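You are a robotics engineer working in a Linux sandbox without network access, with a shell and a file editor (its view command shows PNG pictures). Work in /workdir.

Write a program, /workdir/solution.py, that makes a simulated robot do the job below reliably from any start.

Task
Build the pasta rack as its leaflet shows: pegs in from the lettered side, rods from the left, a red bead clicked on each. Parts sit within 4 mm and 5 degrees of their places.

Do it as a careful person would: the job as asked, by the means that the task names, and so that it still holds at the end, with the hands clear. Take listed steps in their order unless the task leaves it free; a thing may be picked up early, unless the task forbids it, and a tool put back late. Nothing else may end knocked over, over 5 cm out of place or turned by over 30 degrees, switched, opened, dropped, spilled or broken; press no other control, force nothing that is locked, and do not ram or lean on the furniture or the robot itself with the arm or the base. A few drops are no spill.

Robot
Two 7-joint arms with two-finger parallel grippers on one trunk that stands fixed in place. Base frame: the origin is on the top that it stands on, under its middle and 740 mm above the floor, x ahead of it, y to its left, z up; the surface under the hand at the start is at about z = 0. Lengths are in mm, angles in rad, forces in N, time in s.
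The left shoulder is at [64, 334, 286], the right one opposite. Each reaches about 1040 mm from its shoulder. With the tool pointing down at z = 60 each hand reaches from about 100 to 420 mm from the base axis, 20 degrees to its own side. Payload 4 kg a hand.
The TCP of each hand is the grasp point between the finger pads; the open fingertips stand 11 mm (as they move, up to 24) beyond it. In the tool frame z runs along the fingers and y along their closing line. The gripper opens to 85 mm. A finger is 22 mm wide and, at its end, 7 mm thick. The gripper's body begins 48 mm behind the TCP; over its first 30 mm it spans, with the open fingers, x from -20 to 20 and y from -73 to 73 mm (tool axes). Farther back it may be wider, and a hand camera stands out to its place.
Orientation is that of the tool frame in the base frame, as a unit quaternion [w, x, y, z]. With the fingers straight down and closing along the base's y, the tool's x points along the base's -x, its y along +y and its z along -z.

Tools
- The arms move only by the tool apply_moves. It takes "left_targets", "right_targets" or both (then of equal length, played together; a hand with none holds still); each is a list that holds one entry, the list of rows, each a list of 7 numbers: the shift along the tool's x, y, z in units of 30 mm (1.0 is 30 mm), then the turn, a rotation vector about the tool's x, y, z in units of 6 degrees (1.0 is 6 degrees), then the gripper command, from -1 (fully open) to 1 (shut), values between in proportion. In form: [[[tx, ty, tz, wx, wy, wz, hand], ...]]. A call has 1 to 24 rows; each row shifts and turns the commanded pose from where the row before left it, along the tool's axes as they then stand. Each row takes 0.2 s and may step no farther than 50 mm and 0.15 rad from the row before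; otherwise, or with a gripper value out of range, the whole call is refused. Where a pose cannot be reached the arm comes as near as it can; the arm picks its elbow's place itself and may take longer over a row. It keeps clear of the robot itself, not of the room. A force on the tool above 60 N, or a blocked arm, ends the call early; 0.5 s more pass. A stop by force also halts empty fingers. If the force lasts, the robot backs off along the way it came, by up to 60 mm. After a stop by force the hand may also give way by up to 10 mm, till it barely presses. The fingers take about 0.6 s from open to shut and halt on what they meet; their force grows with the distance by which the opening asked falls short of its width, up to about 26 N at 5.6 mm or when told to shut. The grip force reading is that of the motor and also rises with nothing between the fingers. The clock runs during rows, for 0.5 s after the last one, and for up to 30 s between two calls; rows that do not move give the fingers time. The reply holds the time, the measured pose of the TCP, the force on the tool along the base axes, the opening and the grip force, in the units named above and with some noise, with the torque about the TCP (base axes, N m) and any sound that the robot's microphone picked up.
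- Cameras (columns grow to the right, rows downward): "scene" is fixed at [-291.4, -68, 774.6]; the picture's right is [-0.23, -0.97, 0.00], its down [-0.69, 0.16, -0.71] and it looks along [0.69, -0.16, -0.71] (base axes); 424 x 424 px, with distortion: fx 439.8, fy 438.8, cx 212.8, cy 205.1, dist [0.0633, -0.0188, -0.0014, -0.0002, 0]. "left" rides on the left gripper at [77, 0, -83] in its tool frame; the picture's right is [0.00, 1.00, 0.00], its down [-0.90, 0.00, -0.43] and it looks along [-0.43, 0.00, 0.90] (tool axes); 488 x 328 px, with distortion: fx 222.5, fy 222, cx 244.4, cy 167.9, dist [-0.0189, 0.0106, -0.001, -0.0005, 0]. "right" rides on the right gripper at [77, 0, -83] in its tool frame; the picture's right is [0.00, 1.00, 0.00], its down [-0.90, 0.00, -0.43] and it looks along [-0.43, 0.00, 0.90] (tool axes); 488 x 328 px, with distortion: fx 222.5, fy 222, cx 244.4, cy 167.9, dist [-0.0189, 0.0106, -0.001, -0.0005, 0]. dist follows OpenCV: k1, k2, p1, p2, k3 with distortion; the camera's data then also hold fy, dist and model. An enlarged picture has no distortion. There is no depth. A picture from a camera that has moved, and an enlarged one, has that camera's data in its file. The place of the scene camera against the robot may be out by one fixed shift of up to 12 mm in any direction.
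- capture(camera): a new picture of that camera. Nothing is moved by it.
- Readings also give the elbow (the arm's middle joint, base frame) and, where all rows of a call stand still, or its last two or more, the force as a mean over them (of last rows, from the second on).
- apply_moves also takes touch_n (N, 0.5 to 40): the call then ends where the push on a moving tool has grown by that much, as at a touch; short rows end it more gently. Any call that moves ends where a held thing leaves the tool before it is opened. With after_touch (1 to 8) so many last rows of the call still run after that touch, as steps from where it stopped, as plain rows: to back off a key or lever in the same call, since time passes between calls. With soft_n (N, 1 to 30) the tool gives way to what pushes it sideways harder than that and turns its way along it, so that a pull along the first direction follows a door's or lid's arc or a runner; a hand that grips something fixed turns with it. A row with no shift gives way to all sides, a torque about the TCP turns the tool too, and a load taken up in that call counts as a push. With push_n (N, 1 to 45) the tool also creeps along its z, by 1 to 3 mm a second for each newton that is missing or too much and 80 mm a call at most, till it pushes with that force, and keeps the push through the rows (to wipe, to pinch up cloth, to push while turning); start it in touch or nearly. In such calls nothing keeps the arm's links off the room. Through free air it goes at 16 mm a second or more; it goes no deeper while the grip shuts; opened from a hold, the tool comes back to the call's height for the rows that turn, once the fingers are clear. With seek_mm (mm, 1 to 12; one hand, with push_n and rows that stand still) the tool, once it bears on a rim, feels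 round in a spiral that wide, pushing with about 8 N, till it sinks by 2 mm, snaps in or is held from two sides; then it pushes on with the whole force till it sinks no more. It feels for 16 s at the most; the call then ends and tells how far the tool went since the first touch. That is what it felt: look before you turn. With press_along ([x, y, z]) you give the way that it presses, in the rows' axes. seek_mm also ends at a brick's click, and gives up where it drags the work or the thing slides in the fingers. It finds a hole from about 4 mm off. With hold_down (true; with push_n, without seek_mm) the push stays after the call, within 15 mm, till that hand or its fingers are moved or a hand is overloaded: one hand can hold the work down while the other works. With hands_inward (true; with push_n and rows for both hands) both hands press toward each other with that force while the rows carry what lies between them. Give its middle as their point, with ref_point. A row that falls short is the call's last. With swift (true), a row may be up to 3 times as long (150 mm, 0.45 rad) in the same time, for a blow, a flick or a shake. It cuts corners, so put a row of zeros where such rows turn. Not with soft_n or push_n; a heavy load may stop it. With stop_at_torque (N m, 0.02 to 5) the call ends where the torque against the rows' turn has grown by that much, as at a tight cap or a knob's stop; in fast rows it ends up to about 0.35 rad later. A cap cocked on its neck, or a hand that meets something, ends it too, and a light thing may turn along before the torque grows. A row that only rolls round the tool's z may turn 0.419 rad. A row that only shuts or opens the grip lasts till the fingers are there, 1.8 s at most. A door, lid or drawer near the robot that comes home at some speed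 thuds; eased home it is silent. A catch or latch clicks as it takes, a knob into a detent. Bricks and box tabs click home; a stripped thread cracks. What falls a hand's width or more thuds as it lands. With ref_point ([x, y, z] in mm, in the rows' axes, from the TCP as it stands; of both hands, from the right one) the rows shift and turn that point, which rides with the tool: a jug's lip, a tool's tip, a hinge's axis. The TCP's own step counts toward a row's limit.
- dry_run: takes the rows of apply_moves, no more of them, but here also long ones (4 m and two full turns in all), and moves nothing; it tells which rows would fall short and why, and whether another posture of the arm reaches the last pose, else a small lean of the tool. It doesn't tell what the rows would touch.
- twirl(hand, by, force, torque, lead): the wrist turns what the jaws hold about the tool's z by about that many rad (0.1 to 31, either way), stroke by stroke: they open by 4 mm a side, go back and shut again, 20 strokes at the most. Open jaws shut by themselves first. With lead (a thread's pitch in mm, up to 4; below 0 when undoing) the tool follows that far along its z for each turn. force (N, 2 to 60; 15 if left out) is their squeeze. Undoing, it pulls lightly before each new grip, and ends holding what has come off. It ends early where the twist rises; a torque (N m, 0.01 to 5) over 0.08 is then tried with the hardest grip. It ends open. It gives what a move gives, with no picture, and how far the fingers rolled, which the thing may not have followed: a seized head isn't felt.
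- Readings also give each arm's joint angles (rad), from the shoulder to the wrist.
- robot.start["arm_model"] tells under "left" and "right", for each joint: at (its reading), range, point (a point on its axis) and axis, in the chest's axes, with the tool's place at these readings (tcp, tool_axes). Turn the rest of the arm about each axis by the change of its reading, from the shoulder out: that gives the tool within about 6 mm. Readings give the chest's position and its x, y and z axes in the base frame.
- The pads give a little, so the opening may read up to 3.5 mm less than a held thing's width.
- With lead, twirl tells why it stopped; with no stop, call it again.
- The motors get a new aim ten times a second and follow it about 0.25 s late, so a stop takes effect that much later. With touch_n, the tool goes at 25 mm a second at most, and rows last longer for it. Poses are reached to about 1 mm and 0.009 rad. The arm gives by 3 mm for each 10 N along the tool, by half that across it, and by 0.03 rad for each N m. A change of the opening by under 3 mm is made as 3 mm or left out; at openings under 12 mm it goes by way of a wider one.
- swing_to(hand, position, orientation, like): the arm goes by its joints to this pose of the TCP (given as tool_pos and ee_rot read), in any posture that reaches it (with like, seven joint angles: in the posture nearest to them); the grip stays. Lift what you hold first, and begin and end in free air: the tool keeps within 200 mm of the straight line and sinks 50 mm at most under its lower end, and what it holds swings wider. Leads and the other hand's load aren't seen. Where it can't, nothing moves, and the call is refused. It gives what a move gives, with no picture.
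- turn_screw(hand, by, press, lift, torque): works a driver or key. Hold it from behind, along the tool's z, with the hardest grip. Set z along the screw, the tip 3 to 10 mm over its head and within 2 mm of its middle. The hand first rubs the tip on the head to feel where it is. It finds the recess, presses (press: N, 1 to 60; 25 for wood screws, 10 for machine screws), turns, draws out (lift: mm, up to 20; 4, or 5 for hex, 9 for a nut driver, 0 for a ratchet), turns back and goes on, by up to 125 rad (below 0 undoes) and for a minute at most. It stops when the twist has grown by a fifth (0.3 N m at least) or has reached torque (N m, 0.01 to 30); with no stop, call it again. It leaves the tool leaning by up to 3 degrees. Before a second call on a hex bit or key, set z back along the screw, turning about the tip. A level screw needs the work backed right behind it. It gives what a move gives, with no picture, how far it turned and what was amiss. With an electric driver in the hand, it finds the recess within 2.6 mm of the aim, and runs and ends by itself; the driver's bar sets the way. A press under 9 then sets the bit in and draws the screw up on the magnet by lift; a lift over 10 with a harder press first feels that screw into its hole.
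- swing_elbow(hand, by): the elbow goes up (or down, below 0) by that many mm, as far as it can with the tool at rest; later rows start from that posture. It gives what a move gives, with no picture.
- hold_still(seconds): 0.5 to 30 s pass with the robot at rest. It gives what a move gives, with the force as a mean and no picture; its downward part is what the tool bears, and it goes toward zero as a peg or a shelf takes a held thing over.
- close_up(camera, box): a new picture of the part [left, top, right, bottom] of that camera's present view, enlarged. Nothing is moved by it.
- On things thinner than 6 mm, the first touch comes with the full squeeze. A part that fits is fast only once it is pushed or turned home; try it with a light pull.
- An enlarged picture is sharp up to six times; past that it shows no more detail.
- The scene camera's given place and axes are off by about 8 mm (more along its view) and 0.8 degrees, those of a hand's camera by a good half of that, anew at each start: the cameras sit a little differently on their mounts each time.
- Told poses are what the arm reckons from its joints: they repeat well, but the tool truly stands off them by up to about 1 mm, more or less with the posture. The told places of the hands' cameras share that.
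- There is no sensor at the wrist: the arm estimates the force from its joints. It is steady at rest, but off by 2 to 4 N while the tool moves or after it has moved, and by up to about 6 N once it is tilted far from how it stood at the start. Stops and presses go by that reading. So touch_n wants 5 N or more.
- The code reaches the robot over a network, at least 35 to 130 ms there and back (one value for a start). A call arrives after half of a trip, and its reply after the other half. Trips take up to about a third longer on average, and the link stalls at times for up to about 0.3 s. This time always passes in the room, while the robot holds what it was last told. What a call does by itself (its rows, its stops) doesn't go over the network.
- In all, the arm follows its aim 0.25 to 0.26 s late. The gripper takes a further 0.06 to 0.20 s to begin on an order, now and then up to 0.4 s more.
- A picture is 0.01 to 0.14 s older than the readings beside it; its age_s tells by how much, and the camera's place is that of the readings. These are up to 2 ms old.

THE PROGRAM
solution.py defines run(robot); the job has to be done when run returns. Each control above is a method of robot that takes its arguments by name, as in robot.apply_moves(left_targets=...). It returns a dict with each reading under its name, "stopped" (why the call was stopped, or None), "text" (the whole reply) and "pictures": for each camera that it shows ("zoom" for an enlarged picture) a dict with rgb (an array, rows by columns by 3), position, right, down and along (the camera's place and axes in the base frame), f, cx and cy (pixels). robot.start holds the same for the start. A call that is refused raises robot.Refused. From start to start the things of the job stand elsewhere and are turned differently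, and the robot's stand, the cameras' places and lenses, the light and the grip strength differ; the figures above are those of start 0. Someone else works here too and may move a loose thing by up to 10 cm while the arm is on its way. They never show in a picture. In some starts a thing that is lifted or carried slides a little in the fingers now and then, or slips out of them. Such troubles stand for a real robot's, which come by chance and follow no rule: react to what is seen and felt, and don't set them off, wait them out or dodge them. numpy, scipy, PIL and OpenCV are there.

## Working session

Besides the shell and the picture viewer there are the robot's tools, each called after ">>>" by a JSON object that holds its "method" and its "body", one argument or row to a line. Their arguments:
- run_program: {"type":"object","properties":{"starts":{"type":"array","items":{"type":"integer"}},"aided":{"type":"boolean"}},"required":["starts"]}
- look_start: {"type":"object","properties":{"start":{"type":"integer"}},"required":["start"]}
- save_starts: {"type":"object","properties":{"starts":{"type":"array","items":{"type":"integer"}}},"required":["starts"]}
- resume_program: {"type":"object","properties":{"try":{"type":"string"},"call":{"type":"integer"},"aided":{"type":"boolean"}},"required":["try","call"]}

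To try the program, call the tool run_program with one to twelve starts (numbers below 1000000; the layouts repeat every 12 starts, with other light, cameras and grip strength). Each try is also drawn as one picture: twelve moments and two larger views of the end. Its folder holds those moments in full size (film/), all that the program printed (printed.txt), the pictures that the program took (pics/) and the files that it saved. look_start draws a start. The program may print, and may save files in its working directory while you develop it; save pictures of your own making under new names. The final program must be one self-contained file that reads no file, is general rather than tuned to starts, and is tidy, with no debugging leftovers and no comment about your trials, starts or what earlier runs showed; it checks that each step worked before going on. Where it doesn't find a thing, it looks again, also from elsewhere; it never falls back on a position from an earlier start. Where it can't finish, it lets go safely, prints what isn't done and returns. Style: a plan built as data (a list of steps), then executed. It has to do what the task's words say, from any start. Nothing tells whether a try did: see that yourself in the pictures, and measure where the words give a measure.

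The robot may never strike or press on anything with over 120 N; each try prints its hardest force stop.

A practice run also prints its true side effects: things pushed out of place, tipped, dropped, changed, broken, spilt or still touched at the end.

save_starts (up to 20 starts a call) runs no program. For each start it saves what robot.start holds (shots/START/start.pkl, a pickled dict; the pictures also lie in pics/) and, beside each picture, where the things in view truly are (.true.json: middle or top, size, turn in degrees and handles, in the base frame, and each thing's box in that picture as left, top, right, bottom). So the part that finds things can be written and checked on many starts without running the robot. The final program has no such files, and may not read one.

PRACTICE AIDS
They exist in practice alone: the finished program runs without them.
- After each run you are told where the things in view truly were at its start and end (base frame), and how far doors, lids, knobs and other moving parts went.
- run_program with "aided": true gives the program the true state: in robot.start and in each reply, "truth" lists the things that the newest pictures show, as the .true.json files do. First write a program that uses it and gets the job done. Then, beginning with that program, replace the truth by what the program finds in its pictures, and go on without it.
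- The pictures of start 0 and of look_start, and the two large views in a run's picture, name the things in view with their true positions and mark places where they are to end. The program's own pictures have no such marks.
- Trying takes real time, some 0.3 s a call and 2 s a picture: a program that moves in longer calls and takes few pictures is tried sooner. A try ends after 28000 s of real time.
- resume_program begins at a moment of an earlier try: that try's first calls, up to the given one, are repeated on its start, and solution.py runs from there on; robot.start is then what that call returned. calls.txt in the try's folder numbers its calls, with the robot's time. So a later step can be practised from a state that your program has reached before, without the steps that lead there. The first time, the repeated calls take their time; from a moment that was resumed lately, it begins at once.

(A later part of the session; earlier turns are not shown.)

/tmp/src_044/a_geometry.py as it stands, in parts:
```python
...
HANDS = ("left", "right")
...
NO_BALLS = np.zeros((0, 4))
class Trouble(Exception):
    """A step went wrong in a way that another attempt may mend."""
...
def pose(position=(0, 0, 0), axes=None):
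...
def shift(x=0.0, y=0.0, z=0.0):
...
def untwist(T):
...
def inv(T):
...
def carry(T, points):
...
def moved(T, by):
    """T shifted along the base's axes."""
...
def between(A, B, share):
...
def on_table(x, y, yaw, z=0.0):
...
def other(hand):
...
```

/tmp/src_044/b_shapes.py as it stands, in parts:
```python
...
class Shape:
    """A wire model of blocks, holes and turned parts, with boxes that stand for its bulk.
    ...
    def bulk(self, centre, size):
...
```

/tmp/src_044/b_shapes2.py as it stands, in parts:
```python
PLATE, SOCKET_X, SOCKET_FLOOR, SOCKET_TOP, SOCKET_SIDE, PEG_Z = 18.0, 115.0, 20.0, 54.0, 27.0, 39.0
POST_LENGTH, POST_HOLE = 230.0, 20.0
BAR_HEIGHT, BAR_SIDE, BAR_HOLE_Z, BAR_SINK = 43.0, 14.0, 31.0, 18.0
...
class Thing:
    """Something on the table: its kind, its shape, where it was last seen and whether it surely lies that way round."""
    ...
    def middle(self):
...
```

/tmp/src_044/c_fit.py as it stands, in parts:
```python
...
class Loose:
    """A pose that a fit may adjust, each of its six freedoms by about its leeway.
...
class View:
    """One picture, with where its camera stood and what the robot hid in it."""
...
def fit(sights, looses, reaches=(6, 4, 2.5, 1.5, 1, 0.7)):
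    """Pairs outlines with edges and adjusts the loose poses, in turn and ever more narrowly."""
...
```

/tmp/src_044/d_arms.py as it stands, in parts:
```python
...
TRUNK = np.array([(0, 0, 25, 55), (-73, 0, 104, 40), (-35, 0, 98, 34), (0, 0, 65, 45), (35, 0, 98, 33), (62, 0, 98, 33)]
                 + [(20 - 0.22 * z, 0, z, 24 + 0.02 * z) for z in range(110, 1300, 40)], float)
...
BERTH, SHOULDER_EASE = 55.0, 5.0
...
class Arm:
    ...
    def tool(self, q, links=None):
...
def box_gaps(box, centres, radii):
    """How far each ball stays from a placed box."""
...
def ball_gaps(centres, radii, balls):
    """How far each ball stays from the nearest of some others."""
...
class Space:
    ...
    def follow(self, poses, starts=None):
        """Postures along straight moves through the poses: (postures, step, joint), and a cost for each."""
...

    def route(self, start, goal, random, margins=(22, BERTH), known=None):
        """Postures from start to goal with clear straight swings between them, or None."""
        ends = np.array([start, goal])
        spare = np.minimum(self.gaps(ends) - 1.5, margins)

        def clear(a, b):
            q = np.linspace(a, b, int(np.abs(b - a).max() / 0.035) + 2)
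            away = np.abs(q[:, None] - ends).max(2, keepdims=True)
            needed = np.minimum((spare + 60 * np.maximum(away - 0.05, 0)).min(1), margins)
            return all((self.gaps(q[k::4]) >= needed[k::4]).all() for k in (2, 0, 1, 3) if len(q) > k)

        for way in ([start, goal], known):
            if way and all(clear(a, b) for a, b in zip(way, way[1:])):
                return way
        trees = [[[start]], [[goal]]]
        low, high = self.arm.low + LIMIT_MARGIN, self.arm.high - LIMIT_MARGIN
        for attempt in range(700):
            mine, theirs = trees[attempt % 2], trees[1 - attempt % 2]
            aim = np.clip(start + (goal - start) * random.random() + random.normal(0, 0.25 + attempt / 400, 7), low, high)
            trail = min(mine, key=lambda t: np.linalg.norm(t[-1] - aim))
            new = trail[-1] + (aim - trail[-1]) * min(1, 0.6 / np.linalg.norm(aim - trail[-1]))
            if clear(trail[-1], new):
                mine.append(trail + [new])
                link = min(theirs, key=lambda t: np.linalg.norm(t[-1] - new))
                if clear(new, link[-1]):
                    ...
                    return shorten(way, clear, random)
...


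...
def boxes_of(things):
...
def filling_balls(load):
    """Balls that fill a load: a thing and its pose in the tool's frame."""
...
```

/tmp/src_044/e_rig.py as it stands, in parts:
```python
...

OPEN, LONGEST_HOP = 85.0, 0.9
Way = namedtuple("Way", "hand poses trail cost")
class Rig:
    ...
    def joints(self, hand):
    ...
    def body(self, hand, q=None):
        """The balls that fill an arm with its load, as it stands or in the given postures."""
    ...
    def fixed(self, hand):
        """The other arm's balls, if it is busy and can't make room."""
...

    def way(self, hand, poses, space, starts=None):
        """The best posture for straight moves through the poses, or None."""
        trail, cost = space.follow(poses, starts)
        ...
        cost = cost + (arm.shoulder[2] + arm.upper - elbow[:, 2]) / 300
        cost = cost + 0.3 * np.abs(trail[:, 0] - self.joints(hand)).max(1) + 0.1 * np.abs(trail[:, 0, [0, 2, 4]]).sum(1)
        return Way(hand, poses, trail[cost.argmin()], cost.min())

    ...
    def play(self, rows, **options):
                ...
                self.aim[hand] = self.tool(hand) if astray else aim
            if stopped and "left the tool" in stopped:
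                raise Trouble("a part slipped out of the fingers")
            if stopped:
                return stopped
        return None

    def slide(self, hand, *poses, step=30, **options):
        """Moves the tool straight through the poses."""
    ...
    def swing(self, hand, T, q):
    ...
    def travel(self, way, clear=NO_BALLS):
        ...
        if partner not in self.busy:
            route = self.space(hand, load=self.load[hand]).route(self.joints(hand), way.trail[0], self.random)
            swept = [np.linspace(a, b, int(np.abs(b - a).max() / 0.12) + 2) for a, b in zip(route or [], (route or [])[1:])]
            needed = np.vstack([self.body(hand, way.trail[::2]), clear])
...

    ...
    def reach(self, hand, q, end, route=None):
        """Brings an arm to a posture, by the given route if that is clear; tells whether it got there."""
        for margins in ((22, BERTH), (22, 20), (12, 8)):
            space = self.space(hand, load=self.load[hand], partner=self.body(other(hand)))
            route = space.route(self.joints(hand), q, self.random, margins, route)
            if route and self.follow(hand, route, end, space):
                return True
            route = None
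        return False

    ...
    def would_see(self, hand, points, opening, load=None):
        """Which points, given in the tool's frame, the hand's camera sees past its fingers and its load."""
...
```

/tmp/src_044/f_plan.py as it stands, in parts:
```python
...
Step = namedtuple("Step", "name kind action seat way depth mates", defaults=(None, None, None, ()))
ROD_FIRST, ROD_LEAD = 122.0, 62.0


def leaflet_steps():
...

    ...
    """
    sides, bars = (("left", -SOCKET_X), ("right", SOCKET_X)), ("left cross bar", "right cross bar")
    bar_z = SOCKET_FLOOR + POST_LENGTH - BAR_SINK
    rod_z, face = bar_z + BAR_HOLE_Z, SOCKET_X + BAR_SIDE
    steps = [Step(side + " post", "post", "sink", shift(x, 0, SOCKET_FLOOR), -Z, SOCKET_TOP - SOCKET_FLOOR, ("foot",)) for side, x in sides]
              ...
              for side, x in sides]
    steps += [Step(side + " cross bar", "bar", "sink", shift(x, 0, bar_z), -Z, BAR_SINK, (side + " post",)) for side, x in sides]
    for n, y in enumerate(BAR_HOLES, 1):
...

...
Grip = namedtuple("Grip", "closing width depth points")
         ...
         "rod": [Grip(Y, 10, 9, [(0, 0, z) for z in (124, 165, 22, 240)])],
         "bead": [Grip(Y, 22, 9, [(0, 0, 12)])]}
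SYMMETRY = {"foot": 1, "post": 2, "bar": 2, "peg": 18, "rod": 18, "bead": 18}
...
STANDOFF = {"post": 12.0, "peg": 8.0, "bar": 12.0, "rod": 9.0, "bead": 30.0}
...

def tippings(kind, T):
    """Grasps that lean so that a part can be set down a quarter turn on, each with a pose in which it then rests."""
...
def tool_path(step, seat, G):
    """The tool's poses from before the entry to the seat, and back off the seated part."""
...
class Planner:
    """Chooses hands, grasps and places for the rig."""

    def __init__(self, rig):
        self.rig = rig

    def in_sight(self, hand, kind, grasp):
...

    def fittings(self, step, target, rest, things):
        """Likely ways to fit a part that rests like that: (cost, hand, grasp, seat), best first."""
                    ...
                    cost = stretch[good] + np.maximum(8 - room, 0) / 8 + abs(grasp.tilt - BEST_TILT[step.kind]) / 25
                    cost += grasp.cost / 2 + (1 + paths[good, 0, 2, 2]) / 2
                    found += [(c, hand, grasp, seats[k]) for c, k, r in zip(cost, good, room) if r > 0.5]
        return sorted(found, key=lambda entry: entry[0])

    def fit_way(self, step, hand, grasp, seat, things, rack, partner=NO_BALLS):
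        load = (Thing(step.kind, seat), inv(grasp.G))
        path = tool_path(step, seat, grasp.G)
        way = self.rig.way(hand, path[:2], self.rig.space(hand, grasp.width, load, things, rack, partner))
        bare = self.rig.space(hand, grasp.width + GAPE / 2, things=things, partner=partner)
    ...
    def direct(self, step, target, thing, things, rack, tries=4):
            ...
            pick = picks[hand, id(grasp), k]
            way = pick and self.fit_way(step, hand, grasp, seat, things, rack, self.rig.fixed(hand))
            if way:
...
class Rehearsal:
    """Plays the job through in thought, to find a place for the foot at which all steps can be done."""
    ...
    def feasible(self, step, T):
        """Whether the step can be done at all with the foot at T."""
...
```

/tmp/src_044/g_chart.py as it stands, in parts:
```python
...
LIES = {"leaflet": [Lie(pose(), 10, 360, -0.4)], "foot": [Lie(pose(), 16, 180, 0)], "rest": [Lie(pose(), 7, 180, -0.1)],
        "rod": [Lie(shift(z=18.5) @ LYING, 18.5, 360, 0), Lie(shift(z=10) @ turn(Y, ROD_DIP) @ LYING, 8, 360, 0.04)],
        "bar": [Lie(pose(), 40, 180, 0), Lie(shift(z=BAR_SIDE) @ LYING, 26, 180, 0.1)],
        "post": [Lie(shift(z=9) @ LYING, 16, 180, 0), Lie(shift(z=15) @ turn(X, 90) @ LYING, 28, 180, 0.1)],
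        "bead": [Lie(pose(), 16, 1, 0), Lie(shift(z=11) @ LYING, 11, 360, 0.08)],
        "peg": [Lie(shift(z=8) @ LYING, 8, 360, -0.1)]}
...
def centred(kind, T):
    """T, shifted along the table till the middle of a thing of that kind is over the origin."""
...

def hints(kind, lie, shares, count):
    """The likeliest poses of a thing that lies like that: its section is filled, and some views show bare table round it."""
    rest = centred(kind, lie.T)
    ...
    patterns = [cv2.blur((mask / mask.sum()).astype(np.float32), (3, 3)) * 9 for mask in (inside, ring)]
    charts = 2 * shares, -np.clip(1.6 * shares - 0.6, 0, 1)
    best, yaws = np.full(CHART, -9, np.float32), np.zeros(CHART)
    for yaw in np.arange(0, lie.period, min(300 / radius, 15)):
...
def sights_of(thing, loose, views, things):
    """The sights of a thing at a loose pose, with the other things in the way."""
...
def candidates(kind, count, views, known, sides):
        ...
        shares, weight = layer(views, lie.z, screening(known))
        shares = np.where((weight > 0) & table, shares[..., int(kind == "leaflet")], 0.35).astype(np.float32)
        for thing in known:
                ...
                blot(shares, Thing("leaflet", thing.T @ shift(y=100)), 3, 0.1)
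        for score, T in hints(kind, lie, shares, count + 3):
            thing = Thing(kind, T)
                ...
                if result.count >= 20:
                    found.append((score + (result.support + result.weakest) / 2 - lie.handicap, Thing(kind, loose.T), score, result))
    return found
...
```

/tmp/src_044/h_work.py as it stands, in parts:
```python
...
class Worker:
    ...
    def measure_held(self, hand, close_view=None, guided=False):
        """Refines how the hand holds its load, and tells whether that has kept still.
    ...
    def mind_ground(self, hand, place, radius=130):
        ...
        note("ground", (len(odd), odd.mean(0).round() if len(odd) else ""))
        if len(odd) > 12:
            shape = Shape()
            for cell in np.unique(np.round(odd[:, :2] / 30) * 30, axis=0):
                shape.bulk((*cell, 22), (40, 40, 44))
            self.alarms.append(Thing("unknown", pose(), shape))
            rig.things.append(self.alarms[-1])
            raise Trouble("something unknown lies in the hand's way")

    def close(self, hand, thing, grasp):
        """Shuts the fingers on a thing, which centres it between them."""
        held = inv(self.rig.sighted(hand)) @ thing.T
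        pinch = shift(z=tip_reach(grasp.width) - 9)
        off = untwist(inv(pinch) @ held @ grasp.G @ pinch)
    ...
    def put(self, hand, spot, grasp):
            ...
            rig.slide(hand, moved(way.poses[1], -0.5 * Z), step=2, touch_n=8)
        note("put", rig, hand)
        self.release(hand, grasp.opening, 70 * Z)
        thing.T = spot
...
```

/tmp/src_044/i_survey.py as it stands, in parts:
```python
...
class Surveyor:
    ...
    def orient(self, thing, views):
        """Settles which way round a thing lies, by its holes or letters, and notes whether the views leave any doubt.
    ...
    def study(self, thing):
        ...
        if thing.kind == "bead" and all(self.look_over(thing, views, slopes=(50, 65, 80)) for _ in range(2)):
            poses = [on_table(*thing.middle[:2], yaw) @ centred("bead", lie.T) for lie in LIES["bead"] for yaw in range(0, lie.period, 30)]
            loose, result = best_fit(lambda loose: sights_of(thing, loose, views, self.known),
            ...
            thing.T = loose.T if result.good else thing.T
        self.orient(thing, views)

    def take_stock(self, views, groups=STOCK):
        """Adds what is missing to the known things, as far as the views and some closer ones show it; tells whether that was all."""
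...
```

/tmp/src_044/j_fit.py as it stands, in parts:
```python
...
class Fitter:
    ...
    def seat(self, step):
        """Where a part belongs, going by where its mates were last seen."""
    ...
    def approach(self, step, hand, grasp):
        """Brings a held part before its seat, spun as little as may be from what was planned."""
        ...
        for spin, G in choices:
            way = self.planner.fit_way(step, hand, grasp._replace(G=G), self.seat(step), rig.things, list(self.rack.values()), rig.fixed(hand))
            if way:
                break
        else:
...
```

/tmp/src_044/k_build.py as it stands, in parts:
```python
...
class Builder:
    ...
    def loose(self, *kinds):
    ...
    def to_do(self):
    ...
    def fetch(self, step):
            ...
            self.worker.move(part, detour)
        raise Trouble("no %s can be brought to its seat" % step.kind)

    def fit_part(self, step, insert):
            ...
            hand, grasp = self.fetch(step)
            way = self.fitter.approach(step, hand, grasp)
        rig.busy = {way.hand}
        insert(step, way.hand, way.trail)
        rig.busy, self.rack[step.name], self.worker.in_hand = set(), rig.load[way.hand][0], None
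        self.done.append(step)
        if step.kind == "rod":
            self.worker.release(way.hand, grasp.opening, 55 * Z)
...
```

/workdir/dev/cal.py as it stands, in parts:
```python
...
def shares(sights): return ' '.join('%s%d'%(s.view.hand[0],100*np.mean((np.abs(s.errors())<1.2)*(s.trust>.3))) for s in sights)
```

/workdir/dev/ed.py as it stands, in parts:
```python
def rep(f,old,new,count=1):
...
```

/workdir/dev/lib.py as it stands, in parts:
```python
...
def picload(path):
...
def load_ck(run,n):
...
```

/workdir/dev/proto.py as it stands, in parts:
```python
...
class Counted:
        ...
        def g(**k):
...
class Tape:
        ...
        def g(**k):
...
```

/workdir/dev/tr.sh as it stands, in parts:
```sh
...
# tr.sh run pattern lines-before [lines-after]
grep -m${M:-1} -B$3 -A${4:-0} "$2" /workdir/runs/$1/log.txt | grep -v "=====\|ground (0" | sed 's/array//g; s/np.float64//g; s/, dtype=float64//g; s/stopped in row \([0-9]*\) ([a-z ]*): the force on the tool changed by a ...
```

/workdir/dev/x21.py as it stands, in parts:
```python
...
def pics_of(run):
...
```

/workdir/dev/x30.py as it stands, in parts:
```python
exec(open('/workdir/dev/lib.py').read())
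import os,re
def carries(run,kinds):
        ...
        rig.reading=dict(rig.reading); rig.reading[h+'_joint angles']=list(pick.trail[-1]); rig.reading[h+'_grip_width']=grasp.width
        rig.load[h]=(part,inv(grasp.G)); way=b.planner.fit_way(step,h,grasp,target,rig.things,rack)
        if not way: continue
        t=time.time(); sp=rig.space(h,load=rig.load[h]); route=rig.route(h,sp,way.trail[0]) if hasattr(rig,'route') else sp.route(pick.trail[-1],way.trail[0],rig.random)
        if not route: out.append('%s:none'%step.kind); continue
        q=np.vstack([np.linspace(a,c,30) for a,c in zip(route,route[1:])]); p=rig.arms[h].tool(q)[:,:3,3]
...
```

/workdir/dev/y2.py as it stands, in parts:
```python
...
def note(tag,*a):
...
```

```bash
cd /workdir; cat > /tmp/e.py <<'E'
import sys; sys.path.insert(0,'/workdir/dev'); from ed import *
# --- fence
rep('d_arms.py','''    def route(self, start, goal, random, margins=(22, BERTH), known=None):
        """Postures from start to goal with clear straight swings between them, or None."""
        ends = np.array([start, goal])
        spare = np.minimum(self.gaps(ends) - 1.5, margins)
''','''    def route(self, start, goal, random, margins=(22, BERTH), fence=None, known=None):
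        """Postures from start to goal with clear straight swings between them, or None.

        fence, if given, tells how far places of the tool lie within the bounds that it has to keep to.
        """
        def gaps(q):
            return np.column_stack([self.gaps(q), fence(self.arm.tool(q)[:, :3, 3]) if fence else np.full(len(q), np.inf)])

        ends, margins = np.array([start, goal]), (*margins, 0)
        spare = np.minimum(gaps(ends) - 1.5, margins)
''')
rep('d_arms.py','all((self.gaps(q[k::4]) >= needed[k::4])','all((gaps(q[k::4]) >= needed[k::4])')
rep('e_rig.py','OPEN, LONGEST_HOP = 85.0, 0.9','OPEN, LONGEST_HOP, CEILING = 85.0, 0.9, 390.0')
rep('e_rig.py','''    def way(self, hand, poses, space, starts=None):
        """The best posture for straight moves through the poses, or None."""''','''    def over_table(self, points):
        """How far points lie within the low air over the open table, where a part that falls can be picked up again."""
        gaps = [offset - 130 - points @ normal for normal, offset in self.edges] + [CEILING - points[:, 2]]
        gaps += [box_gaps(boxes_of([t])[0], points * (1, 1, 0), 70) for t in self.things if t.kind == "leaflet"]
        stands = np.vstack([TRUNK[:6], *(arm.column[0] for arm in self.arms.values())]) * (1, 1, 0, 1)
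        return np.min(gaps + [ball_gaps(points * (1, 1, 0), 40, stands)], 0)

    def fences(self, hand):
        return [self.over_table, None] if self.load[hand] else [None]

    def way(self, hand, poses, space, starts=None, since=None):
        """The best posture for straight moves through the poses, coming from the present one or that given; or None."""''')
rep('e_rig.py','''        cost = cost + 0.3 * np.abs(trail[:, 0] - self.joints(hand)).max(1) + 0.1''','''        swing = 0.3 * np.abs(trail[:, 0] - self.joints(hand)) if since is None else 0.6 * np.abs(trail[:, 0] - since)
        cost = cost + swing.max(1) + 0.1''')
rep('e_rig.py','''            route = self.space(hand, load=self.load[hand]).route(self.joints(hand), way.trail[0], self.random)
''','''            space = self.space(hand, load=self.load[hand])
            route = first(space.route(self.joints(hand), way.trail[0], self.random, fence=fence) for fence in self.fences(hand))
''')
rep('e_rig.py','''        for margins in ((22, BERTH), (22, 20), (12, 8)):
            space = self.space(hand, load=self.load[hand], partner=self.body(other(hand)))
            route = space.route(self.joints(hand), q, self.random, margins, route)
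            if route and self.follow(hand, route, end, space):
                return True
            route = None
        return False''','''        for margins, fence in itertools.product(((22, BERTH), (22, 20), (12, 8)), self.fences(hand)):
            space = self.space(hand, load=self.load[hand], partner=self.body(other(hand)))
            found = space.route(self.joints(hand), q, self.random, margins, fence, route)
            if found and self.follow(hand, found, end, space):
                return True
            route = None if found else route
        return False''')
rep('f_plan.py','''    def fit_way(self, step, hand, grasp, seat, things, rack, partner=NO_BALLS):''','''    def fit_way(self, step, hand, grasp, seat, things, rack, partner=NO_BALLS, since=None):''')
rep('f_plan.py','''self.rig.space(hand, grasp.width, load, things, rack, partner))''','''self.rig.space(hand, grasp.width, load, things, rack, partner), since=since)''')
rep('f_plan.py','''self.fit_way(step, hand, grasp, seat, things, rack, self.rig.fixed(hand))''','''self.fit_way(step, hand, grasp, seat, things, rack, self.rig.fixed(hand), pick.trail[-1])''')
rep('j_fit.py','''            way = self.planner.fit_way(step, hand, grasp._replace(G=G), self.seat(step), rig.things, list(self.rack.values()), rig.fixed(hand))
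''','''            way = self.planner.fit_way(step, hand, grasp._replace(G=G), self.seat(step), rig.things, list(self.rack.values()),
                                       rig.fixed(hand), rig.joints(hand))
''')
# --- study
between('i_survey.py','''            poses = [on_table(*thing.middle[:2], yaw)''','''        self.orient(thing, views)

    def take_stock''','''            fits = []
            for T in (on_table(*thing.middle[:2], yaw) @ centred("bead", lie.T) for lie in LIES["bead"] for yaw in range(0, lie.period, 30)):
                looses = [Loose(T, (8, 8, 0, 0, 0, 20), pivot) for _ in views]
                results = [fit(sights_of(thing, loose, [view], self.known), [loose]) for loose, view in zip(looses, views)]
                fits.append((np.mean([result[:2] for result in results]), looses[np.argmax([result.support for result in results])].T))
            support, T = max(fits, key=lambda entry: entry[0])
            note("study", (support, untwist(T)))
            thing.T = T if support > 0.55 else thing.T
''')
E
python /tmp/e.py; cat dev/ed.py; sed -n '/    def study/,/    def take_stock/p' src/i_survey.py; cat src/a_geometry.py
```

```text
def rep(f,old,new,count=1):
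    p='/workdir/src/'+f; s=open(p).read()
    assert s.count(old)>=1,('missing',f,old[:80]); assert count!=1 or s.count(old)==1,('ambiguous',f,old[:80])
    open(p,'w').write(s.replace(old,new))
def between(f,a,b,new):
    """replaces from the start of a up to the start of b (or the end)"""
    p='/workdir/src/'+f; s=open(p).read(); assert s.count(a)==1,('start',f,a,s.count(a)); i=s.index(a); j=s.index(b,i+len(a)) if b else len(s)
    open(p,'w').write(s[:i]+new+s[j:])
    def study(self, thing):
        """Settles from close by how a thing lies; from afar, a standing and a lying bead look alike."""
        views, pivot = [], pose(thing.middle)
        if thing.kind == "bead" and all(self.look_over(thing, views, slopes=(50, 65, 80)) for _ in range(2)):
            fits = []
            for T in (on_table(*thing.middle[:2], yaw) @ centred("bead", lie.T) for lie in LIES["bead"] for yaw in range(0, lie.period, 30)):
                looses = [Loose(T, (8, 8, 0, 0, 0, 20), pivot) for _ in views]
                results = [fit(sights_of(thing, loose, [view], self.known), [loose]) for loose, view in zip(looses, views)]
                fits.append((np.mean([result[:2] for result in results]), looses[np.argmax([result.support for result in results])].T))
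            support, T = max(fits, key=lambda entry: entry[0])
            note("study", (support, untwist(T)))
            thing.T = T if support > 0.55 else thing.T
        self.orient(thing, views)

    def take_stock(self, views, groups=STOCK):
"""Builds the pasta rack: posts, pegs, cross bars, rods and beads, in the leaflet's order.

Lengths are in mm and poses are 4 x 4 matrices. In the foot's frame x runs from left to right
as seen from the lettered side, y away from that side and z up.
"""
import functools
import itertools
from collections import Counter, namedtuple

import cv2
import numpy as np
from scipy.spatial.transform import Rotation

HANDS = ("left", "right")
X, Y, Z = np.eye(3)
NO_BALLS = np.zeros((0, 4))


class Trouble(Exception):
    """A step went wrong in a way that another attempt may mend."""


# ------------------------------------------------------------------ geometry

def unit(v):
    v = np.asarray(v, float)
    return v / np.linalg.norm(v, axis=-1, keepdims=True)


def pose(position=(0, 0, 0), axes=None):
    T = np.eye(4)
    T[:3, 3] = position
    if axes is not None:
        T[:3, :3] = axes
    return T


def shift(x=0.0, y=0.0, z=0.0):
    return pose((x, y, z))


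def turn(axis, degrees):
    return pose(axes=cv2.Rodrigues(np.asarray(axis, float) * np.radians(degrees))[0])


def twist(d):
    """The pose for three shifts and a rotation vector in degrees."""
    return pose(d[:3], cv2.Rodrigues(np.radians(d[3:]))[0])


def untwist(T):
    return np.r_[T[:3, 3], np.degrees(Rotation.from_matrix(T[:3, :3]).as_rotvec())]


def inv(T):
    return pose(-T[:3, :3].T @ T[:3, 3], T[:3, :3].T)


def carry(T, points):
    return np.asarray(points, float) @ T[:3, :3].T + T[:3, 3]


def moved(T, by):
    """T shifted along the base's axes."""
    return pose(by) @ T


def facing(position, z, x):
    """A pose with its z along z and its x as near to x as can be."""
    z = unit(z)
    x = unit(x - z * np.dot(x, z))
    return pose(position, np.column_stack([x, np.cross(z, x), z]))


def between(A, B, share):
    d = untwist(inv(A) @ B)
    return A @ twist(d * share)


def apart(A, B):
    """Distance in mm and angle in degrees from one pose to another."""
    d = untwist(inv(A) @ B)
    return np.linalg.norm(d[:3]), np.linalg.norm(d[3:])


def heading(v):
    return np.degrees(np.arctan2(v[1], v[0]))


def on_table(x, y, yaw, z=0.0):
    return shift(x, y, z) @ turn(Z, yaw)


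def other(hand):
    return HANDS[1 - HANDS.index(hand)]
```

```bash
cd /workdir; cat > /tmp/e.py <<'E'
import sys; sys.path.insert(0,'/workdir/dev'); from ed import *
rep('e_rig.py','route = first(space','route = first_of(space')
rep('a_geometry.py','''def other(hand):''','''def first_of(results):
    return next(filter(None, results), None)


def other(hand):''')
# --- the bar has to show while a bead is fitted
rep('f_plan.py','''    def fittings(self, step, target, rest, things):''','''    def bar_shown(self, hand, foot, tools, width):
        """For each of the tool's poses, what share of the right cross bar's outer face the hand's camera sees."""
        face = carry(foot, [(SOCKET_X + BAR_SIDE, y, BAR_Z + z) for y in range(-100, 101, 25) for z in (0, BAR_HEIGHT)])
        return self.rig.would_see(hand, np.vstack([carry(inv(T), face) for T in tools]), width).reshape(len(tools), -1).mean(1)

    def fittings(self, step, target, rest, things):''')
rep('f_plan.py','''                    cost += grasp.cost / 2 + (1 + paths[good, 0, 2, 2]) / 2
''','''                    cost += grasp.cost / 2 + (1 + paths[good, 0, 2, 2]) / 2 + self.failed.count(manner(hand, grasp))
                    if step.kind == "bead":
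                        shown = self.bar_shown(hand, target @ inv(step.seat), paths[good, 0], grasp.width)
                        cost, room = cost + 3 * np.maximum(0.5 - shown, 0), room * (shown > 0.2)
''')
rep('f_plan.py','''    """Chooses hands, grasps and places for the rig."""

    def __init__(self, rig):
        self.rig = rig
''','''    """Chooses hands, grasps and places for the rig, and shuns the manners in which the present step has failed."""

    def __init__(self, rig):
        self.rig, self.failed = rig, []
''')
rep('f_plan.py','''def tippings(kind, T):''','''def manner(hand, grasp):
    """What tells one way to hold a part from another, however that is spun."""
    return hand, grasp.width, *np.round(grasp.G[2] * (10, 10, 10, 0.1))


def tippings(kind, T):''')
rep('f_plan.py','''ROD_FIRST, ROD_LEAD = 122.0, 62.0
''','''ROD_FIRST, ROD_LEAD, BAR_Z = 122.0, 62.0, SOCKET_FLOOR + POST_LENGTH - BAR_SINK
''')
rep('f_plan.py','''    bar_z = SOCKET_FLOOR + POST_LENGTH - BAR_SINK
    rod_z, face = bar_z +''','''    rod_z, face = BAR_Z +''')
rep('f_plan.py','shift(x, 0, bar_z)','shift(x, 0, BAR_Z)')
rep('f_plan.py','''"bead": [Grip(Y, 22, 9, [(0, 0, 12)])]}''','''"bead": [Grip(Y, 22, 9, [(0, 0, 12)]), Grip(Z, 21, 9, [(0, 0, 10.5)])]}''')
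rep('k_build.py','''            way = self.fitter.approach(step, hand, grasp)
        rig.busy = {way.hand}
        insert(step, way.hand, way.trail)
''','''            way = self.fitter.approach(step, hand, grasp)
        rig.busy = {way.hand}
        self.planner.failed.append(manner(way.hand, grasp))
        insert(step, way.hand, way.trail)
        self.planner.failed.clear()
''')
rep('k_build.py','''        raise Trouble("no %s can be brought to its seat" % step.kind)''','''        self.rig.things = [thing for thing in self.rig.things if thing not in parts]
        raise Trouble("no %s can be brought to its seat" % step.kind)''')
# --- ghosts
rep('g_chart.py','''def hints(kind, lie, shares, count):
    """The likeliest poses of a thing that lies like that: its section is filled, and some views show bare table round it."""''','''def hints(kind, lie, shares, table, count):
    """The likeliest poses on the table for a thing that lies like that: its section is filled, and bare table shows round it."""''')
rep('g_chart.py','''    charts = 2 * shares, -np.clip(1.6 * shares - 0.6, 0, 1)
''','''    charts = 2 * np.where(table, shares, 0.35), -np.clip(1.6 * shares - 0.6, 0, 1) * (table | (kind in STANDOFF))
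''')
rep('g_chart.py','''shares = np.where((weight > 0) & table, shares[..., int(kind == "leaflet")], 0.35)''','''shares = np.where(weight > 0, shares[..., int(kind == "leaflet")], 0.35)''')
rep('g_chart.py','hints(kind, lie, shares, count + 3)','hints(kind, lie, shares, table, count + 4)')
rep('g_chart.py','''                    found.append((score + (result.support + result.weakest) / 2 - lie.handicap, Thing(kind, loose.T), score, result))''','''                    doubt = lie.handicap + 1.5 * max(0.6 - result.support, 0) * (kind in STANDOFF)
                    found.append((score + (result.support + result.weakest) / 2 - doubt, Thing(kind, loose.T), score, result))''')
E
python /tmp/e.py; grep -n "def tippings" -A12 src/f_plan.py | head -16; grep -n "GRIPS" src/*.py
```

```text
114:def tippings(kind, T):
115-    """Grasps that lean so that a part can be set down a quarter turn on, each with a pose in which it then rests."""
116-    up, (middle, half), found = np.round(squared(kind, T)[2, :3]), SHAPES[kind].boxes[0], []
117-    for (closing, width, depth, _), side, camera in itertools.product(GRIPS[kind], (1, -1), (1, -1)):
118-        if closing @ up == 0:
119-            down = side * np.cross(up, closing)
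120-            z, rest = unit(down - up), inv(facing((0, 0, 0), -down, closing))
121-            beyond = min(depth, (half[closing == 0].min() - 1.5) * np.sqrt(2) - 11)
122-            G = facing(middle + (beyond - tip_reach(width)) * z, z, camera * np.cross(closing, z))
123-            found += [(Grasp(G, width, width + GAPE, 45, 0), rest)] * np.allclose(rest, squared(kind, rest))
124-    return found
125-
126-
src/f_plan.py:39:GRIPS = {"foot": [Grip(X, 42, 16, [(x, 0, 39) for x in (-SOCKET_X, SOCKET_X)])],
src/f_plan.py:88:    for closing, width, depth, points in GRIPS[kind]:
src/f_plan.py:117:    for (closing, width, depth, _), side, camera in itertools.product(GRIPS[kind], (1, -1), (1, -1)):
```

```bash
cd /workdir; cat > /tmp/e.py <<'E'
import sys; sys.path.insert(0,'/workdir/dev'); from ed import *
rep('h_work.py','''        if len(odd) > 12:
            shape = Shape()
            for cell in np.unique(np.round(odd[:, :2] / 30) * 30, axis=0):
                shape.bulk((*cell, 22), (40, 40, 44))
            self.alarms.append(Thing("unknown", pose(), shape))
            rig.things.append(self.alarms[-1])
            raise Trouble("something unknown lies in the hand's way")
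''','''        if len(odd) > 12:
            self.alarm(odd)

    def alarm(self, points):
        """Marks the table under the points as taken by something unknown."""
        shape = Shape()
        for cell in np.unique(np.round(points[:, :2] / 30) * 30, axis=0):
            shape.bulk((*cell, 22), (40, 40, 44))
        self.alarms.append(Thing("unknown", pose(), shape))
        self.rig.things.append(self.alarms[-1])
        raise Trouble("something unknown lies in the hand's way")
''')
rep('h_work.py','''        note("put", rig, hand)
''','''        note("put %.1f" % (rig.tool(hand) - way.poses[1])[2, 3], rig, hand)
        if (rig.tool(hand) - way.poses[1])[2, 3] > 4.5:
            rig.slide(hand, way.poses[0], step=15)
            if self.measure_held(hand):
                self.alarm(filling_balls((thing, spot)))
            raise Trouble("the %s has shifted in the fingers" % thing.kind)
''')
rep('e_rig.py','''            if stopped and "left the tool" in stopped:
''','''            if stopped and "left the tool" in stopped:
                note("slip at", [self.tool(h)[:3, 3].round() for h in HANDS if self.load[h]])
''')
rep('e_rig.py','''                if stopped:
                    raise Trouble("the %s arm was''','''                if stopped:
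                    note("slip at", self.tool(hand)[:3, 3].round())
                    raise Trouble("the %s arm was''')
E
python /tmp/e.py; grep -h " put t=" runs/044_start6[2-4]/log.txt | cut -c1-130 | head; cat > /tmp/a.py <<'E'
exec(open('/workdir/dev/x30.py').read().split("if __name__")[0])
for run in ['044_start60','044_start62','044_start64','044_start71']:
    for k,(b,step,n) in enumerate(carries(run,['bead'])):
        if k>4 or (run[-2:]=='60' and k): break
        rig=b.rig; target=b.fitter.seat(step); t=time.time(); F=b.planner.fittings(step,target,pose(),rig.things)
        s=[(h[0],g.tilt,round(c,1),round(b.planner.bar_shown(h,target@inv(step.seat),[tool_path(step,seat,g.G)[0]],22)[0],2)) for c,h,g,seat in F]
        print(run,step.name,len(F),s[:3],'feasible',Rehearsal(b.planner,b.rack['foot']).feasible(step,b.rack['foot'].T),'%.1fs'%(time.time()-t))
E
OMP_NUM_THREADS=1 python /tmp/a.py | sed 's/np.float64//g'
```

```text
#130 put t=285.7 pos [390.3 -85.   45.8] F [-1.1  1.1 -4.1] open 42.0 31.7 | None | []
#221 put t=434.5 pos [ 318.5 -475.9   27.4] F [-0.9  0.5  1.3] open 15.5 32.1 | None | []
#366 put t=596.9 pos [ 311.3 -416.9   28.6] F [-0.6  0.7  1.4] open 15.5 32.2 | None | []
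#442 put t=696.0 pos [ 274.6 -430.1   27.7] F [-1.3  1.6  0.3] open 15.5 32.2 | None | []
#100 put t=252.7 pos [390.9  35.2  44.3] F [-1.2  2.7 -4.6] open 42.0 25.9 | None | []
#252 put t=495.4 pos [ 403.3 -393.1   27.9] F [ 0.7 -0.9  6.8] open 15.5 25.8 | None | []
#111 put t=270.3 pos [320.1 287.7  45.2] F [-0.5  0.5 -5.5] open 42.1 31.0 | None | []
#241 put t=484.1 pos [ 484.7 -122.4   25.1] F [0.5 2.4 1.1] open 15.7 30.1 | None | []
#307 put t=575.0 pos [ 309.1 -350.9   26.9] F [-0.8  1.5 -1.5] open 15.7 31.1 | None | []
044_start60 bead 1 8 [('l', 55, (2.8), (0.61)), ('l', 55, (2.8), (0.61)), ('l', 55, (2.9), (0.44))] feasible True 0.3s
044_start62 bead 1 98 [('r', 15, (1.9), (0.5)), ('r', 15, (1.9), (0.5)), ('r', 15, (1.9), (0.5))] feasible True 0.2s
044_start62 bead 2 176 [('r', 15, (1.6), (0.61)), ('r', 15, (1.6), (0.67)), ('r', 15, (1.6), (0.67))] feasible True 0.3s
044_start62 bead 3 204 [('r', 0, (1.3), (0.67)), ('r', 0, (1.3), (0.83)), ('r', 0, (1.3), (0.83))] feasible True 0.3s
044_start62 bead 3 204 [('r', 0, (1.3), (0.67)), ('r', 0, (1.3), (0.83)), ('r', 0, (1.3), (0.83))] feasible True 0.3s
044_start62 bead 4 220 [('r', 0, (1.1), (0.61)), ('r', 0, (1.1), (0.72)), ('r', 0, (1.1), (0.72))] feasible True 0.3s
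044_start64 bead 1 206 [('r', 0, (1.1), (0.56)), ('r', 0, (1.1), (0.56)), ('r', 0, (1.1), (0.56))] feasible True 0.3s
044_start64 bead 2 236 [('r', 0, (1.0), (0.56)), ('r', 0, (1.0), (0.78)), ('r', 0, (1.0), (0.78))] feasible True 0.4s
044_start64 bead 3 230 [('r', 0, (1.0), (0.72)), ('r', 0, (1.0), (0.83)), ('r', 0, (1.0), (0.83))] feasible True 0.4s
044_start64 bead 3 230 [('r', 0, (1.0), (0.72)), ('r', 0, (1.0), (0.83)), ('r', 0, (1.0), (0.83))] feasible True 0.4s
044_start64 bead 4 214 [('r', 0, (1.0), (0.67)), ('r', 0, (1.0), (0.72)), ('r', 0, (1.0), (0.72))] feasible True 0.3s
044_start71 bead 1 72 [('r', 15, (1.7), (0.67)), ('r', 15, (1.7), (0.56)), ('r', 15, (1.7), (0.56))] feasible True 0.3s
044_start71 bead 2 58 [('r', 15, (1.8), (1.0)), ('r', 15, (1.8), (1.0)), ('r', 27, (1.8), (0.94))] feasible True 0.3s
044_start71 bead 3 44 [('r', 27, (1.8), (1.0)), ('r', 27, (1.8), (1.0)), ('r', 38, (2.1), (1.0))] feasible True 0.3s
044_start71 bead 4 30 [('r', 38, (2.1), (1.0)), ('r', 38, (2.1), (1.0)), ('r', 27, (2.2), (0.94))] feasible True 0.3s
044_start71 bead 5 18 [('r', 38, (2.3), (0.72)), ('r', 38, (2.3), (0.72)), ('r', 47, (2.4), (0.78))] feasible True 0.3s
```

```bash
cd /workdir; cat > /tmp/a.py <<'E'
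exec(open('/workdir/dev/x21.py').read().split("if __name__")[0])
run='044_start60'; b=load_ck(run,1298); rig=b.rig; P=pics_of(run); step=b.to_do()[0]; target=b.fitter.seat(step); foot=target@inv(step.seat)
v=View(picload(P[1341]),rig.mounts['left'],'left',rig.lens['left'],22); T=v.tool
print('actual',b.planner.bar_shown('left',foot,[T,moved(T,20*target[:3,2])],22), T[:3,2],T[:3,0],T[:3,3])
for c,h,g,seat in b.planner.fittings(step,target,pose(),rig.things):
    p=tool_path(step,seat,g.G)[0]; print(round(c,2),h,g.tilt,b.planner.bar_shown(h,foot,[moved(p,-20*target[:3,2]),p],22),p[:3,2],p[:3,0],bool(b.planner.fit_way(step,h,g,seat,rig.things,list(b.rack.values()))))
E
OMP_NUM_THREADS=1 python /tmp/a.py | sed 's/np.float64//g'
```

```text
actual [0.11 0.17] [ 0.17 -0.76 -0.63] [ 0.72  0.53 -0.44] [ 552.95 -102.46  269.39]
2.76 left 55 [0.61 0.61] [-0.04 -0.64 -0.77] [-0.58 -0.62  0.54] False
2.76 left 55 [0.61 0.61] [-0.04 -0.64 -0.77] [-0.58 -0.62  0.54] False
2.93 left 55 [0.56 0.44] [ 0.17 -0.76 -0.63] [-0.73 -0.53  0.44] True
2.93 left 55 [0.56 0.44] [ 0.17 -0.76 -0.63] [-0.73 -0.53  0.44] True
3.22 left 55 [0.5  0.39] [ 0.33 -0.85 -0.41] [-0.84 -0.47  0.29] True
3.22 left 55 [0.5  0.39] [ 0.33 -0.85 -0.41] [-0.84 -0.47  0.29] True
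3.26 left 55 [0.33 0.33] [-0.04 -0.64 -0.77] [ 0.58  0.62 -0.54] False
3.26 left 55 [0.33 0.33] [-0.04 -0.64 -0.77] [ 0.58  0.62 -0.54] False
```

```bash
cd /workdir; for n in 67 68; do grep "seated .* peg" runs/044_start$n/log.txt | sed 's/array//g; s/  */ /g' | tail -4 | cut -c1-150; done; for n in 60 61 62 63 64 66 67 68 69 70 71; do echo -n "$n: "; grep "steadied\|   other" runs/044_start$n/log.txt | head -4 | sed 's/.*\(steadied\|other\).*F \(\[[^]]*\]\).*/\1 \2/; s/  */ /g' | tr '\n' ' '; echo; done; cat dev/b.sh dev/build.sh
```

```text
#757 seated right peg (True, ([-0.45, 0.44, -0.25, 0.19, 0.3 , -0. ]), ([-0.45, 0.44, -0.25, 0.19, 0.3 , -0. ]))
#758 seated left peg (True, ([-1.88, -0.48, 0.01, 0.16, 0.3 , 0. ]), ([-1.88, -0.48, 0.01, 0.16, 0.3 , 0. ]))
#1047 seated right peg (True, ([ 0.24, 0.55, -0.24, -0.01, 0. , -0. ]), ([ 0.24, 0.55, -0.24, -0.01, 0. , -0. ]))
#1051 seated left peg (True, ([ 0.33, 0.98, -0.81, 0.35, -0.02, 0. ]), ([ 0.33, 0.98, -0.81, 0.35, -0.02, 0. ]))
#981 seated right peg (True, ([ 0.36, -0.44, -0.81, -0.21, -0.15, 0. ]), ([ 0.36, -0.44, -0.81, -0.21, -0.15, 0. ]))
#982 seated left peg (True, ([-0.24, -0.39, -0.12, -0.16, 0.14, -0. ]), ([-0.24, -0.39, -0.12, -0.16, 0.14, -0. ]))
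#990 seated right peg (True, ([ 0.35, -0.44, -0.79, -0.21, -0.15, -0. ]), ([ 0.35, -0.44, -0.79, -0.21, -0.15, -0. ]))
#991 seated left peg (True, ([-0.15, -0.45, -0. , -0.12, 0.07, 0. ]), ([-0.15, -0.45, -0. , -0.12, 0.07, 0. ]))
60: steadied [-0.3 6.8 18.3] steadied [-1.1 6.3 19.2] other [-1. 5.9 19.1] steadied [-2.2 3.7 20.4] 
61: steadied [-2.9 -5.4 20.5] other [-1.4 -4.2 19.5] steadied [ 1. -0.7 20. ] other [ 1. -0.9 19.9] 
62: steadied [-1.2 0.8 20. ] steadied [-1.3 -0.7 19.5] other [-1.3 -0.6 19.5] steadied [-3.6 0.9 20.4] 
63: steadied [-2.4 -7. 18.5] other [-2.3 -6.8 18.4] steadied [-2.1 -2. 20.5] other [-1.9 -1.9 20.7] 
64: steadied [-1.3 1.7 19.8] other [-1.2 1.8 19.7] steadied [ 0.6 -2.4 19.9] other [ 0.6 -2.4 19.9] 
66: steadied [-1. -2. 19.9] other [-0.8 -1.7 19.7] steadied [-1. -1.9 19. ] other [-1. -1.8 18.8] 
67: steadied [-1.3 -8. 17.7] other [-1.3 -7.4 17.7] steadied [-1.8 -4. 19.3] other [-1.8 -3.6 19.1] 
68: steadied [-2.9 -7.8 16.8] other [-0.2 -6.2 19. ] steadied [ 1.5 -0.2 19.6] other [ 1.6 -0.1 19.6] 
69: steadied [ 0.1 -0.3 19.5] other [ 0.3 -0.3 19.6] steadied [-3. 0.3 19.9] other [-3. 0.5 19.8] 
70: steadied [-1.8 0.9 19.8] other [-1.9 0.6 19.8] steadied [-1.5 0.1 20.9] other [-1.7 0.2 20.6] 
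71: steadied [-2.9 0.7 18.7] other [-2.7 0.6 18.6] steadied [ 0.4 -2.5 21.1] other [ 0.4 -2.4 21. ] 
#!/bin/bash
# b.sh [run-folder call]: the development build, resumed from a checkpoint if one is given
cd /workdir; dev/build.sh dev/proto.py dev/notes.py dev/y2.py
if [ -n "$1" ]; then echo "RESUME=('/workdir/runs/$1',$2)" >> solution.py; fi
#!/bin/bash
# build.sh [extra files]: joins the sources into solution.py
cd /workdir; cat src/*.py "$@" > solution.py; python3 -m py_compile solution.py
```

```bash
cd /workdir; sed -i "s/way=b.planner.fit_way(step,h,grasp,target,rig.things,rack)/way=b.planner.fit_way(step,h,grasp,target,rig.things,rack,NO_BALLS,rig.joints(h))/; s/route=rig.route(h,sp,way.trail\[0\]) if hasattr(rig,'route') else sp.route(pick.trail\[-1\],way.trail\[0\],rig.random)/route=sp.route(pick.trail[-1],way.trail[0],rig.random,fence=rig.over_table)/; s/out.append('%s:none'%step.kind)/out.append('%s:none %.0fs'%(step.kind,time.time()-t))/" dev/x30.py; export OMP_NUM_THREADS=1; (python dev/x30.py bead,bar,peg,post,rod 044_start61 044_start62 > /tmp/o1 &  python dev/x30.py bead,bar 044_start64 044_start66 044_start71 > /tmp/o2; wait); cat /tmp/o1 /tmp/o2
```

```text
044_start61 post dq2.2 len443 z225 e278 l71 0s | post dq2.8 len519 z223 e130 l73 1s | peg dq1.2 len636 z171 e215 l225 0s | peg dq0.4 len258 z101 e258 l229 0s | bar dq2.7 len571 z323 e254 l154 0s | bar dq1.3 len493 z323 e186 l94 0s | rod dq0.5 len213 z273 e271 l209 0s | rod dq0.5 len195 z275 e311 l209 0s | rod dq0.5 len194 z274 e288 l227 0s | rod dq0.6 len236 z273 e242 l190 0s | rod dq0.6 len203 z275 e334 l151 0s | bead dq2.1 len748 z268 e156 l212 1s | bead dq2.0 len224 z264 e300 l173 0s | bead dq2.1 len383 z268 e147 l173 0s | bead dq2.2 len355 z269 e192 l139 0s | bead dq2.7 len820 z275 e109 l89 0s |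 bead dq1.7 len340 z263 e300 l110 0s
044_start62 post dq3.3 len1134 z268 e225 l72 1s | post dq2.1 len322 z261 e293 l113 0s | peg dq2.3 len944 z344 e266 l227 0s | bar dq2.6 len557 z323 e238 l104 0s | bar dq1.5 len300 z323 e342 l101 0s | bar dq1.8 len724 z303 e132 l74 0s | rod dq0.5 len191 z275 e355 l130 0s | rod dq0.7 len190 z275 e366 l138 0s | rod dq0.7 len259 z276 e280 l97 0s | rod dq0.6 len327 z274 e237 l57 0s | rod dq0.5 len284 z275 e269 l12 0s | bead dq3.4 len1475 z374 e148 l120 1s | bead dq1.6 len243 z269 e266 l206 0s | bead dq2.3 len375 z269 e183 l180 1s | bead dq1.6 len317 z269 e282 l181 0s | bead dq1.7 len334 z280 e289 l155 0s | bead dq3.0 len853 z272 e79 l122 1s
044_start64 bar dq2.3 len553 z322 e269 l143 0s | bar dq1.7 len490 z323 e340 l86 0s | bead dq1.6 len391 z262 e213 l157 0s | bead dq1.9 len312 z262 e289 l118 0s | bead dq2.4 len423 z270 e217 l75 0s | bead dq1.7 len434 z266 e223 l72 0s | bead dq2.8 len826 z266 e180 l33 0s | bead dq1.5 len517 z271 e219 l11 0s
044_start66 bar dq1.6 len956 z380 e160 l100 0s | bar dq2.8 len574 z307 e89 l65 0s | bead dq1.9 len179 z268 e320 l218 0s | bead dq2.4 len569 z365 e184 l178 0s | bead dq1.7 len286 z268 e289 l173 0s | bead dq1.7 len278 z268 e291 l152 0s | bead dq4.3 len1670 z335 e154 l96 1s
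044_start71 bar dq1.6 len530 z323 e237 l115 0s | bead:none 1s | bead dq3.1 len934 z366 e229 l29 1s | bead:none 1s | bead dq3.5 len905 z401 e203 l-20 1s
```

```bash
cd /workdir; python - <<'E'
import sys; sys.path.insert(0,'/workdir/dev'); from ed import *
rep('d_arms.py','for attempt in range(700):','for attempt in range(1400):')
rep('d_arms.py','0.25 + attempt / 400, 7)','0.25 + attempt % 700 / 400, 7)')
E
dev/b.sh; cp -r src /tmp/src_045; cat dev/y2.py; df -h /workdir | tail -1; du -sh runs
```

```text
RESUME=None
def checkpoint(b):
    rig=b.rig; th=rig.things
    st=dict(things=[(t.kind,t.T) for t in th],rack={n:th.index(t) for n,t in b.rack.items() if t in th},done=[[i for i,s in enumerate(PLAN) if s is p][0] for p in b.done],
        place=b.place,walls=rig.walls,edges=rig.edges,mounts={h:(m.d,m.doubt) for h,m in rig.mounts.items()},aim=rig.aim,bias=rig.bias,asked=rig.asked,
        reading={k:v for k,v in rig.reading.items() if k!='pictures'},n=rig.robot.n,random=rig.random)
    if not os.path.exists('ck'): os.mkdir('ck')
    pickle.dump(st,open('ck/%04d.pkl'%rig.robot.n,'wb'))
def restore(robot,d,n):
    st=pickle.load(open('%s/ck/%04d.pkl'%(d,n),'rb')); robot.start=pickle.load(open(d+'/start.pkl','rb')); robot.n=st['n']
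    b=Builder(robot); rig=b.rig
    rig.things=[Thing(k,T) for k,T in st['things']]; b.rack.update({n:rig.things[i] for n,i in st['rack'].items()}); b.done=[PLAN[i] for i in st['done']]
    b.place=st['place']
    for k in 'walls edges aim bias asked reading random'.split(): setattr(rig,k,st[k])
    for h,(m,doubt) in st['mounts'].items(): rig.mounts[h].d[:]=m; rig.mounts[h].doubt[:]=doubt
    return b
import os,traceback
_note=note
def note(tag,*a):
    if tag.startswith('STEP') and BUILDER[0]:
        checkpoint(BUILDER[0]); log('======== cpu %.0f'%time.process_time())
    _note(tag,*a)
BUILDER=[None]
def run(robot):
    robot=Counted(robot); LOG[0]=open('log.txt','w')
    b=restore(robot,*RESUME) if RESUME else Builder(robot)
    pickle.dump(robot.start,open('start.pkl','wb'))
    RIG[0]=b.rig; BUILDER[0]=b
    try:
        b.build(); b.finish()
    except Exception:
        log(traceback.format_exc()); print(traceback.format_exc()[-900:])
    print('t=%.0f calls %d cpu %.0f'%(b.rig.reading['clock'],robot.n,time.process_time()))
/dev/vda        252G   15G   67G  18% /
13G	runs
```

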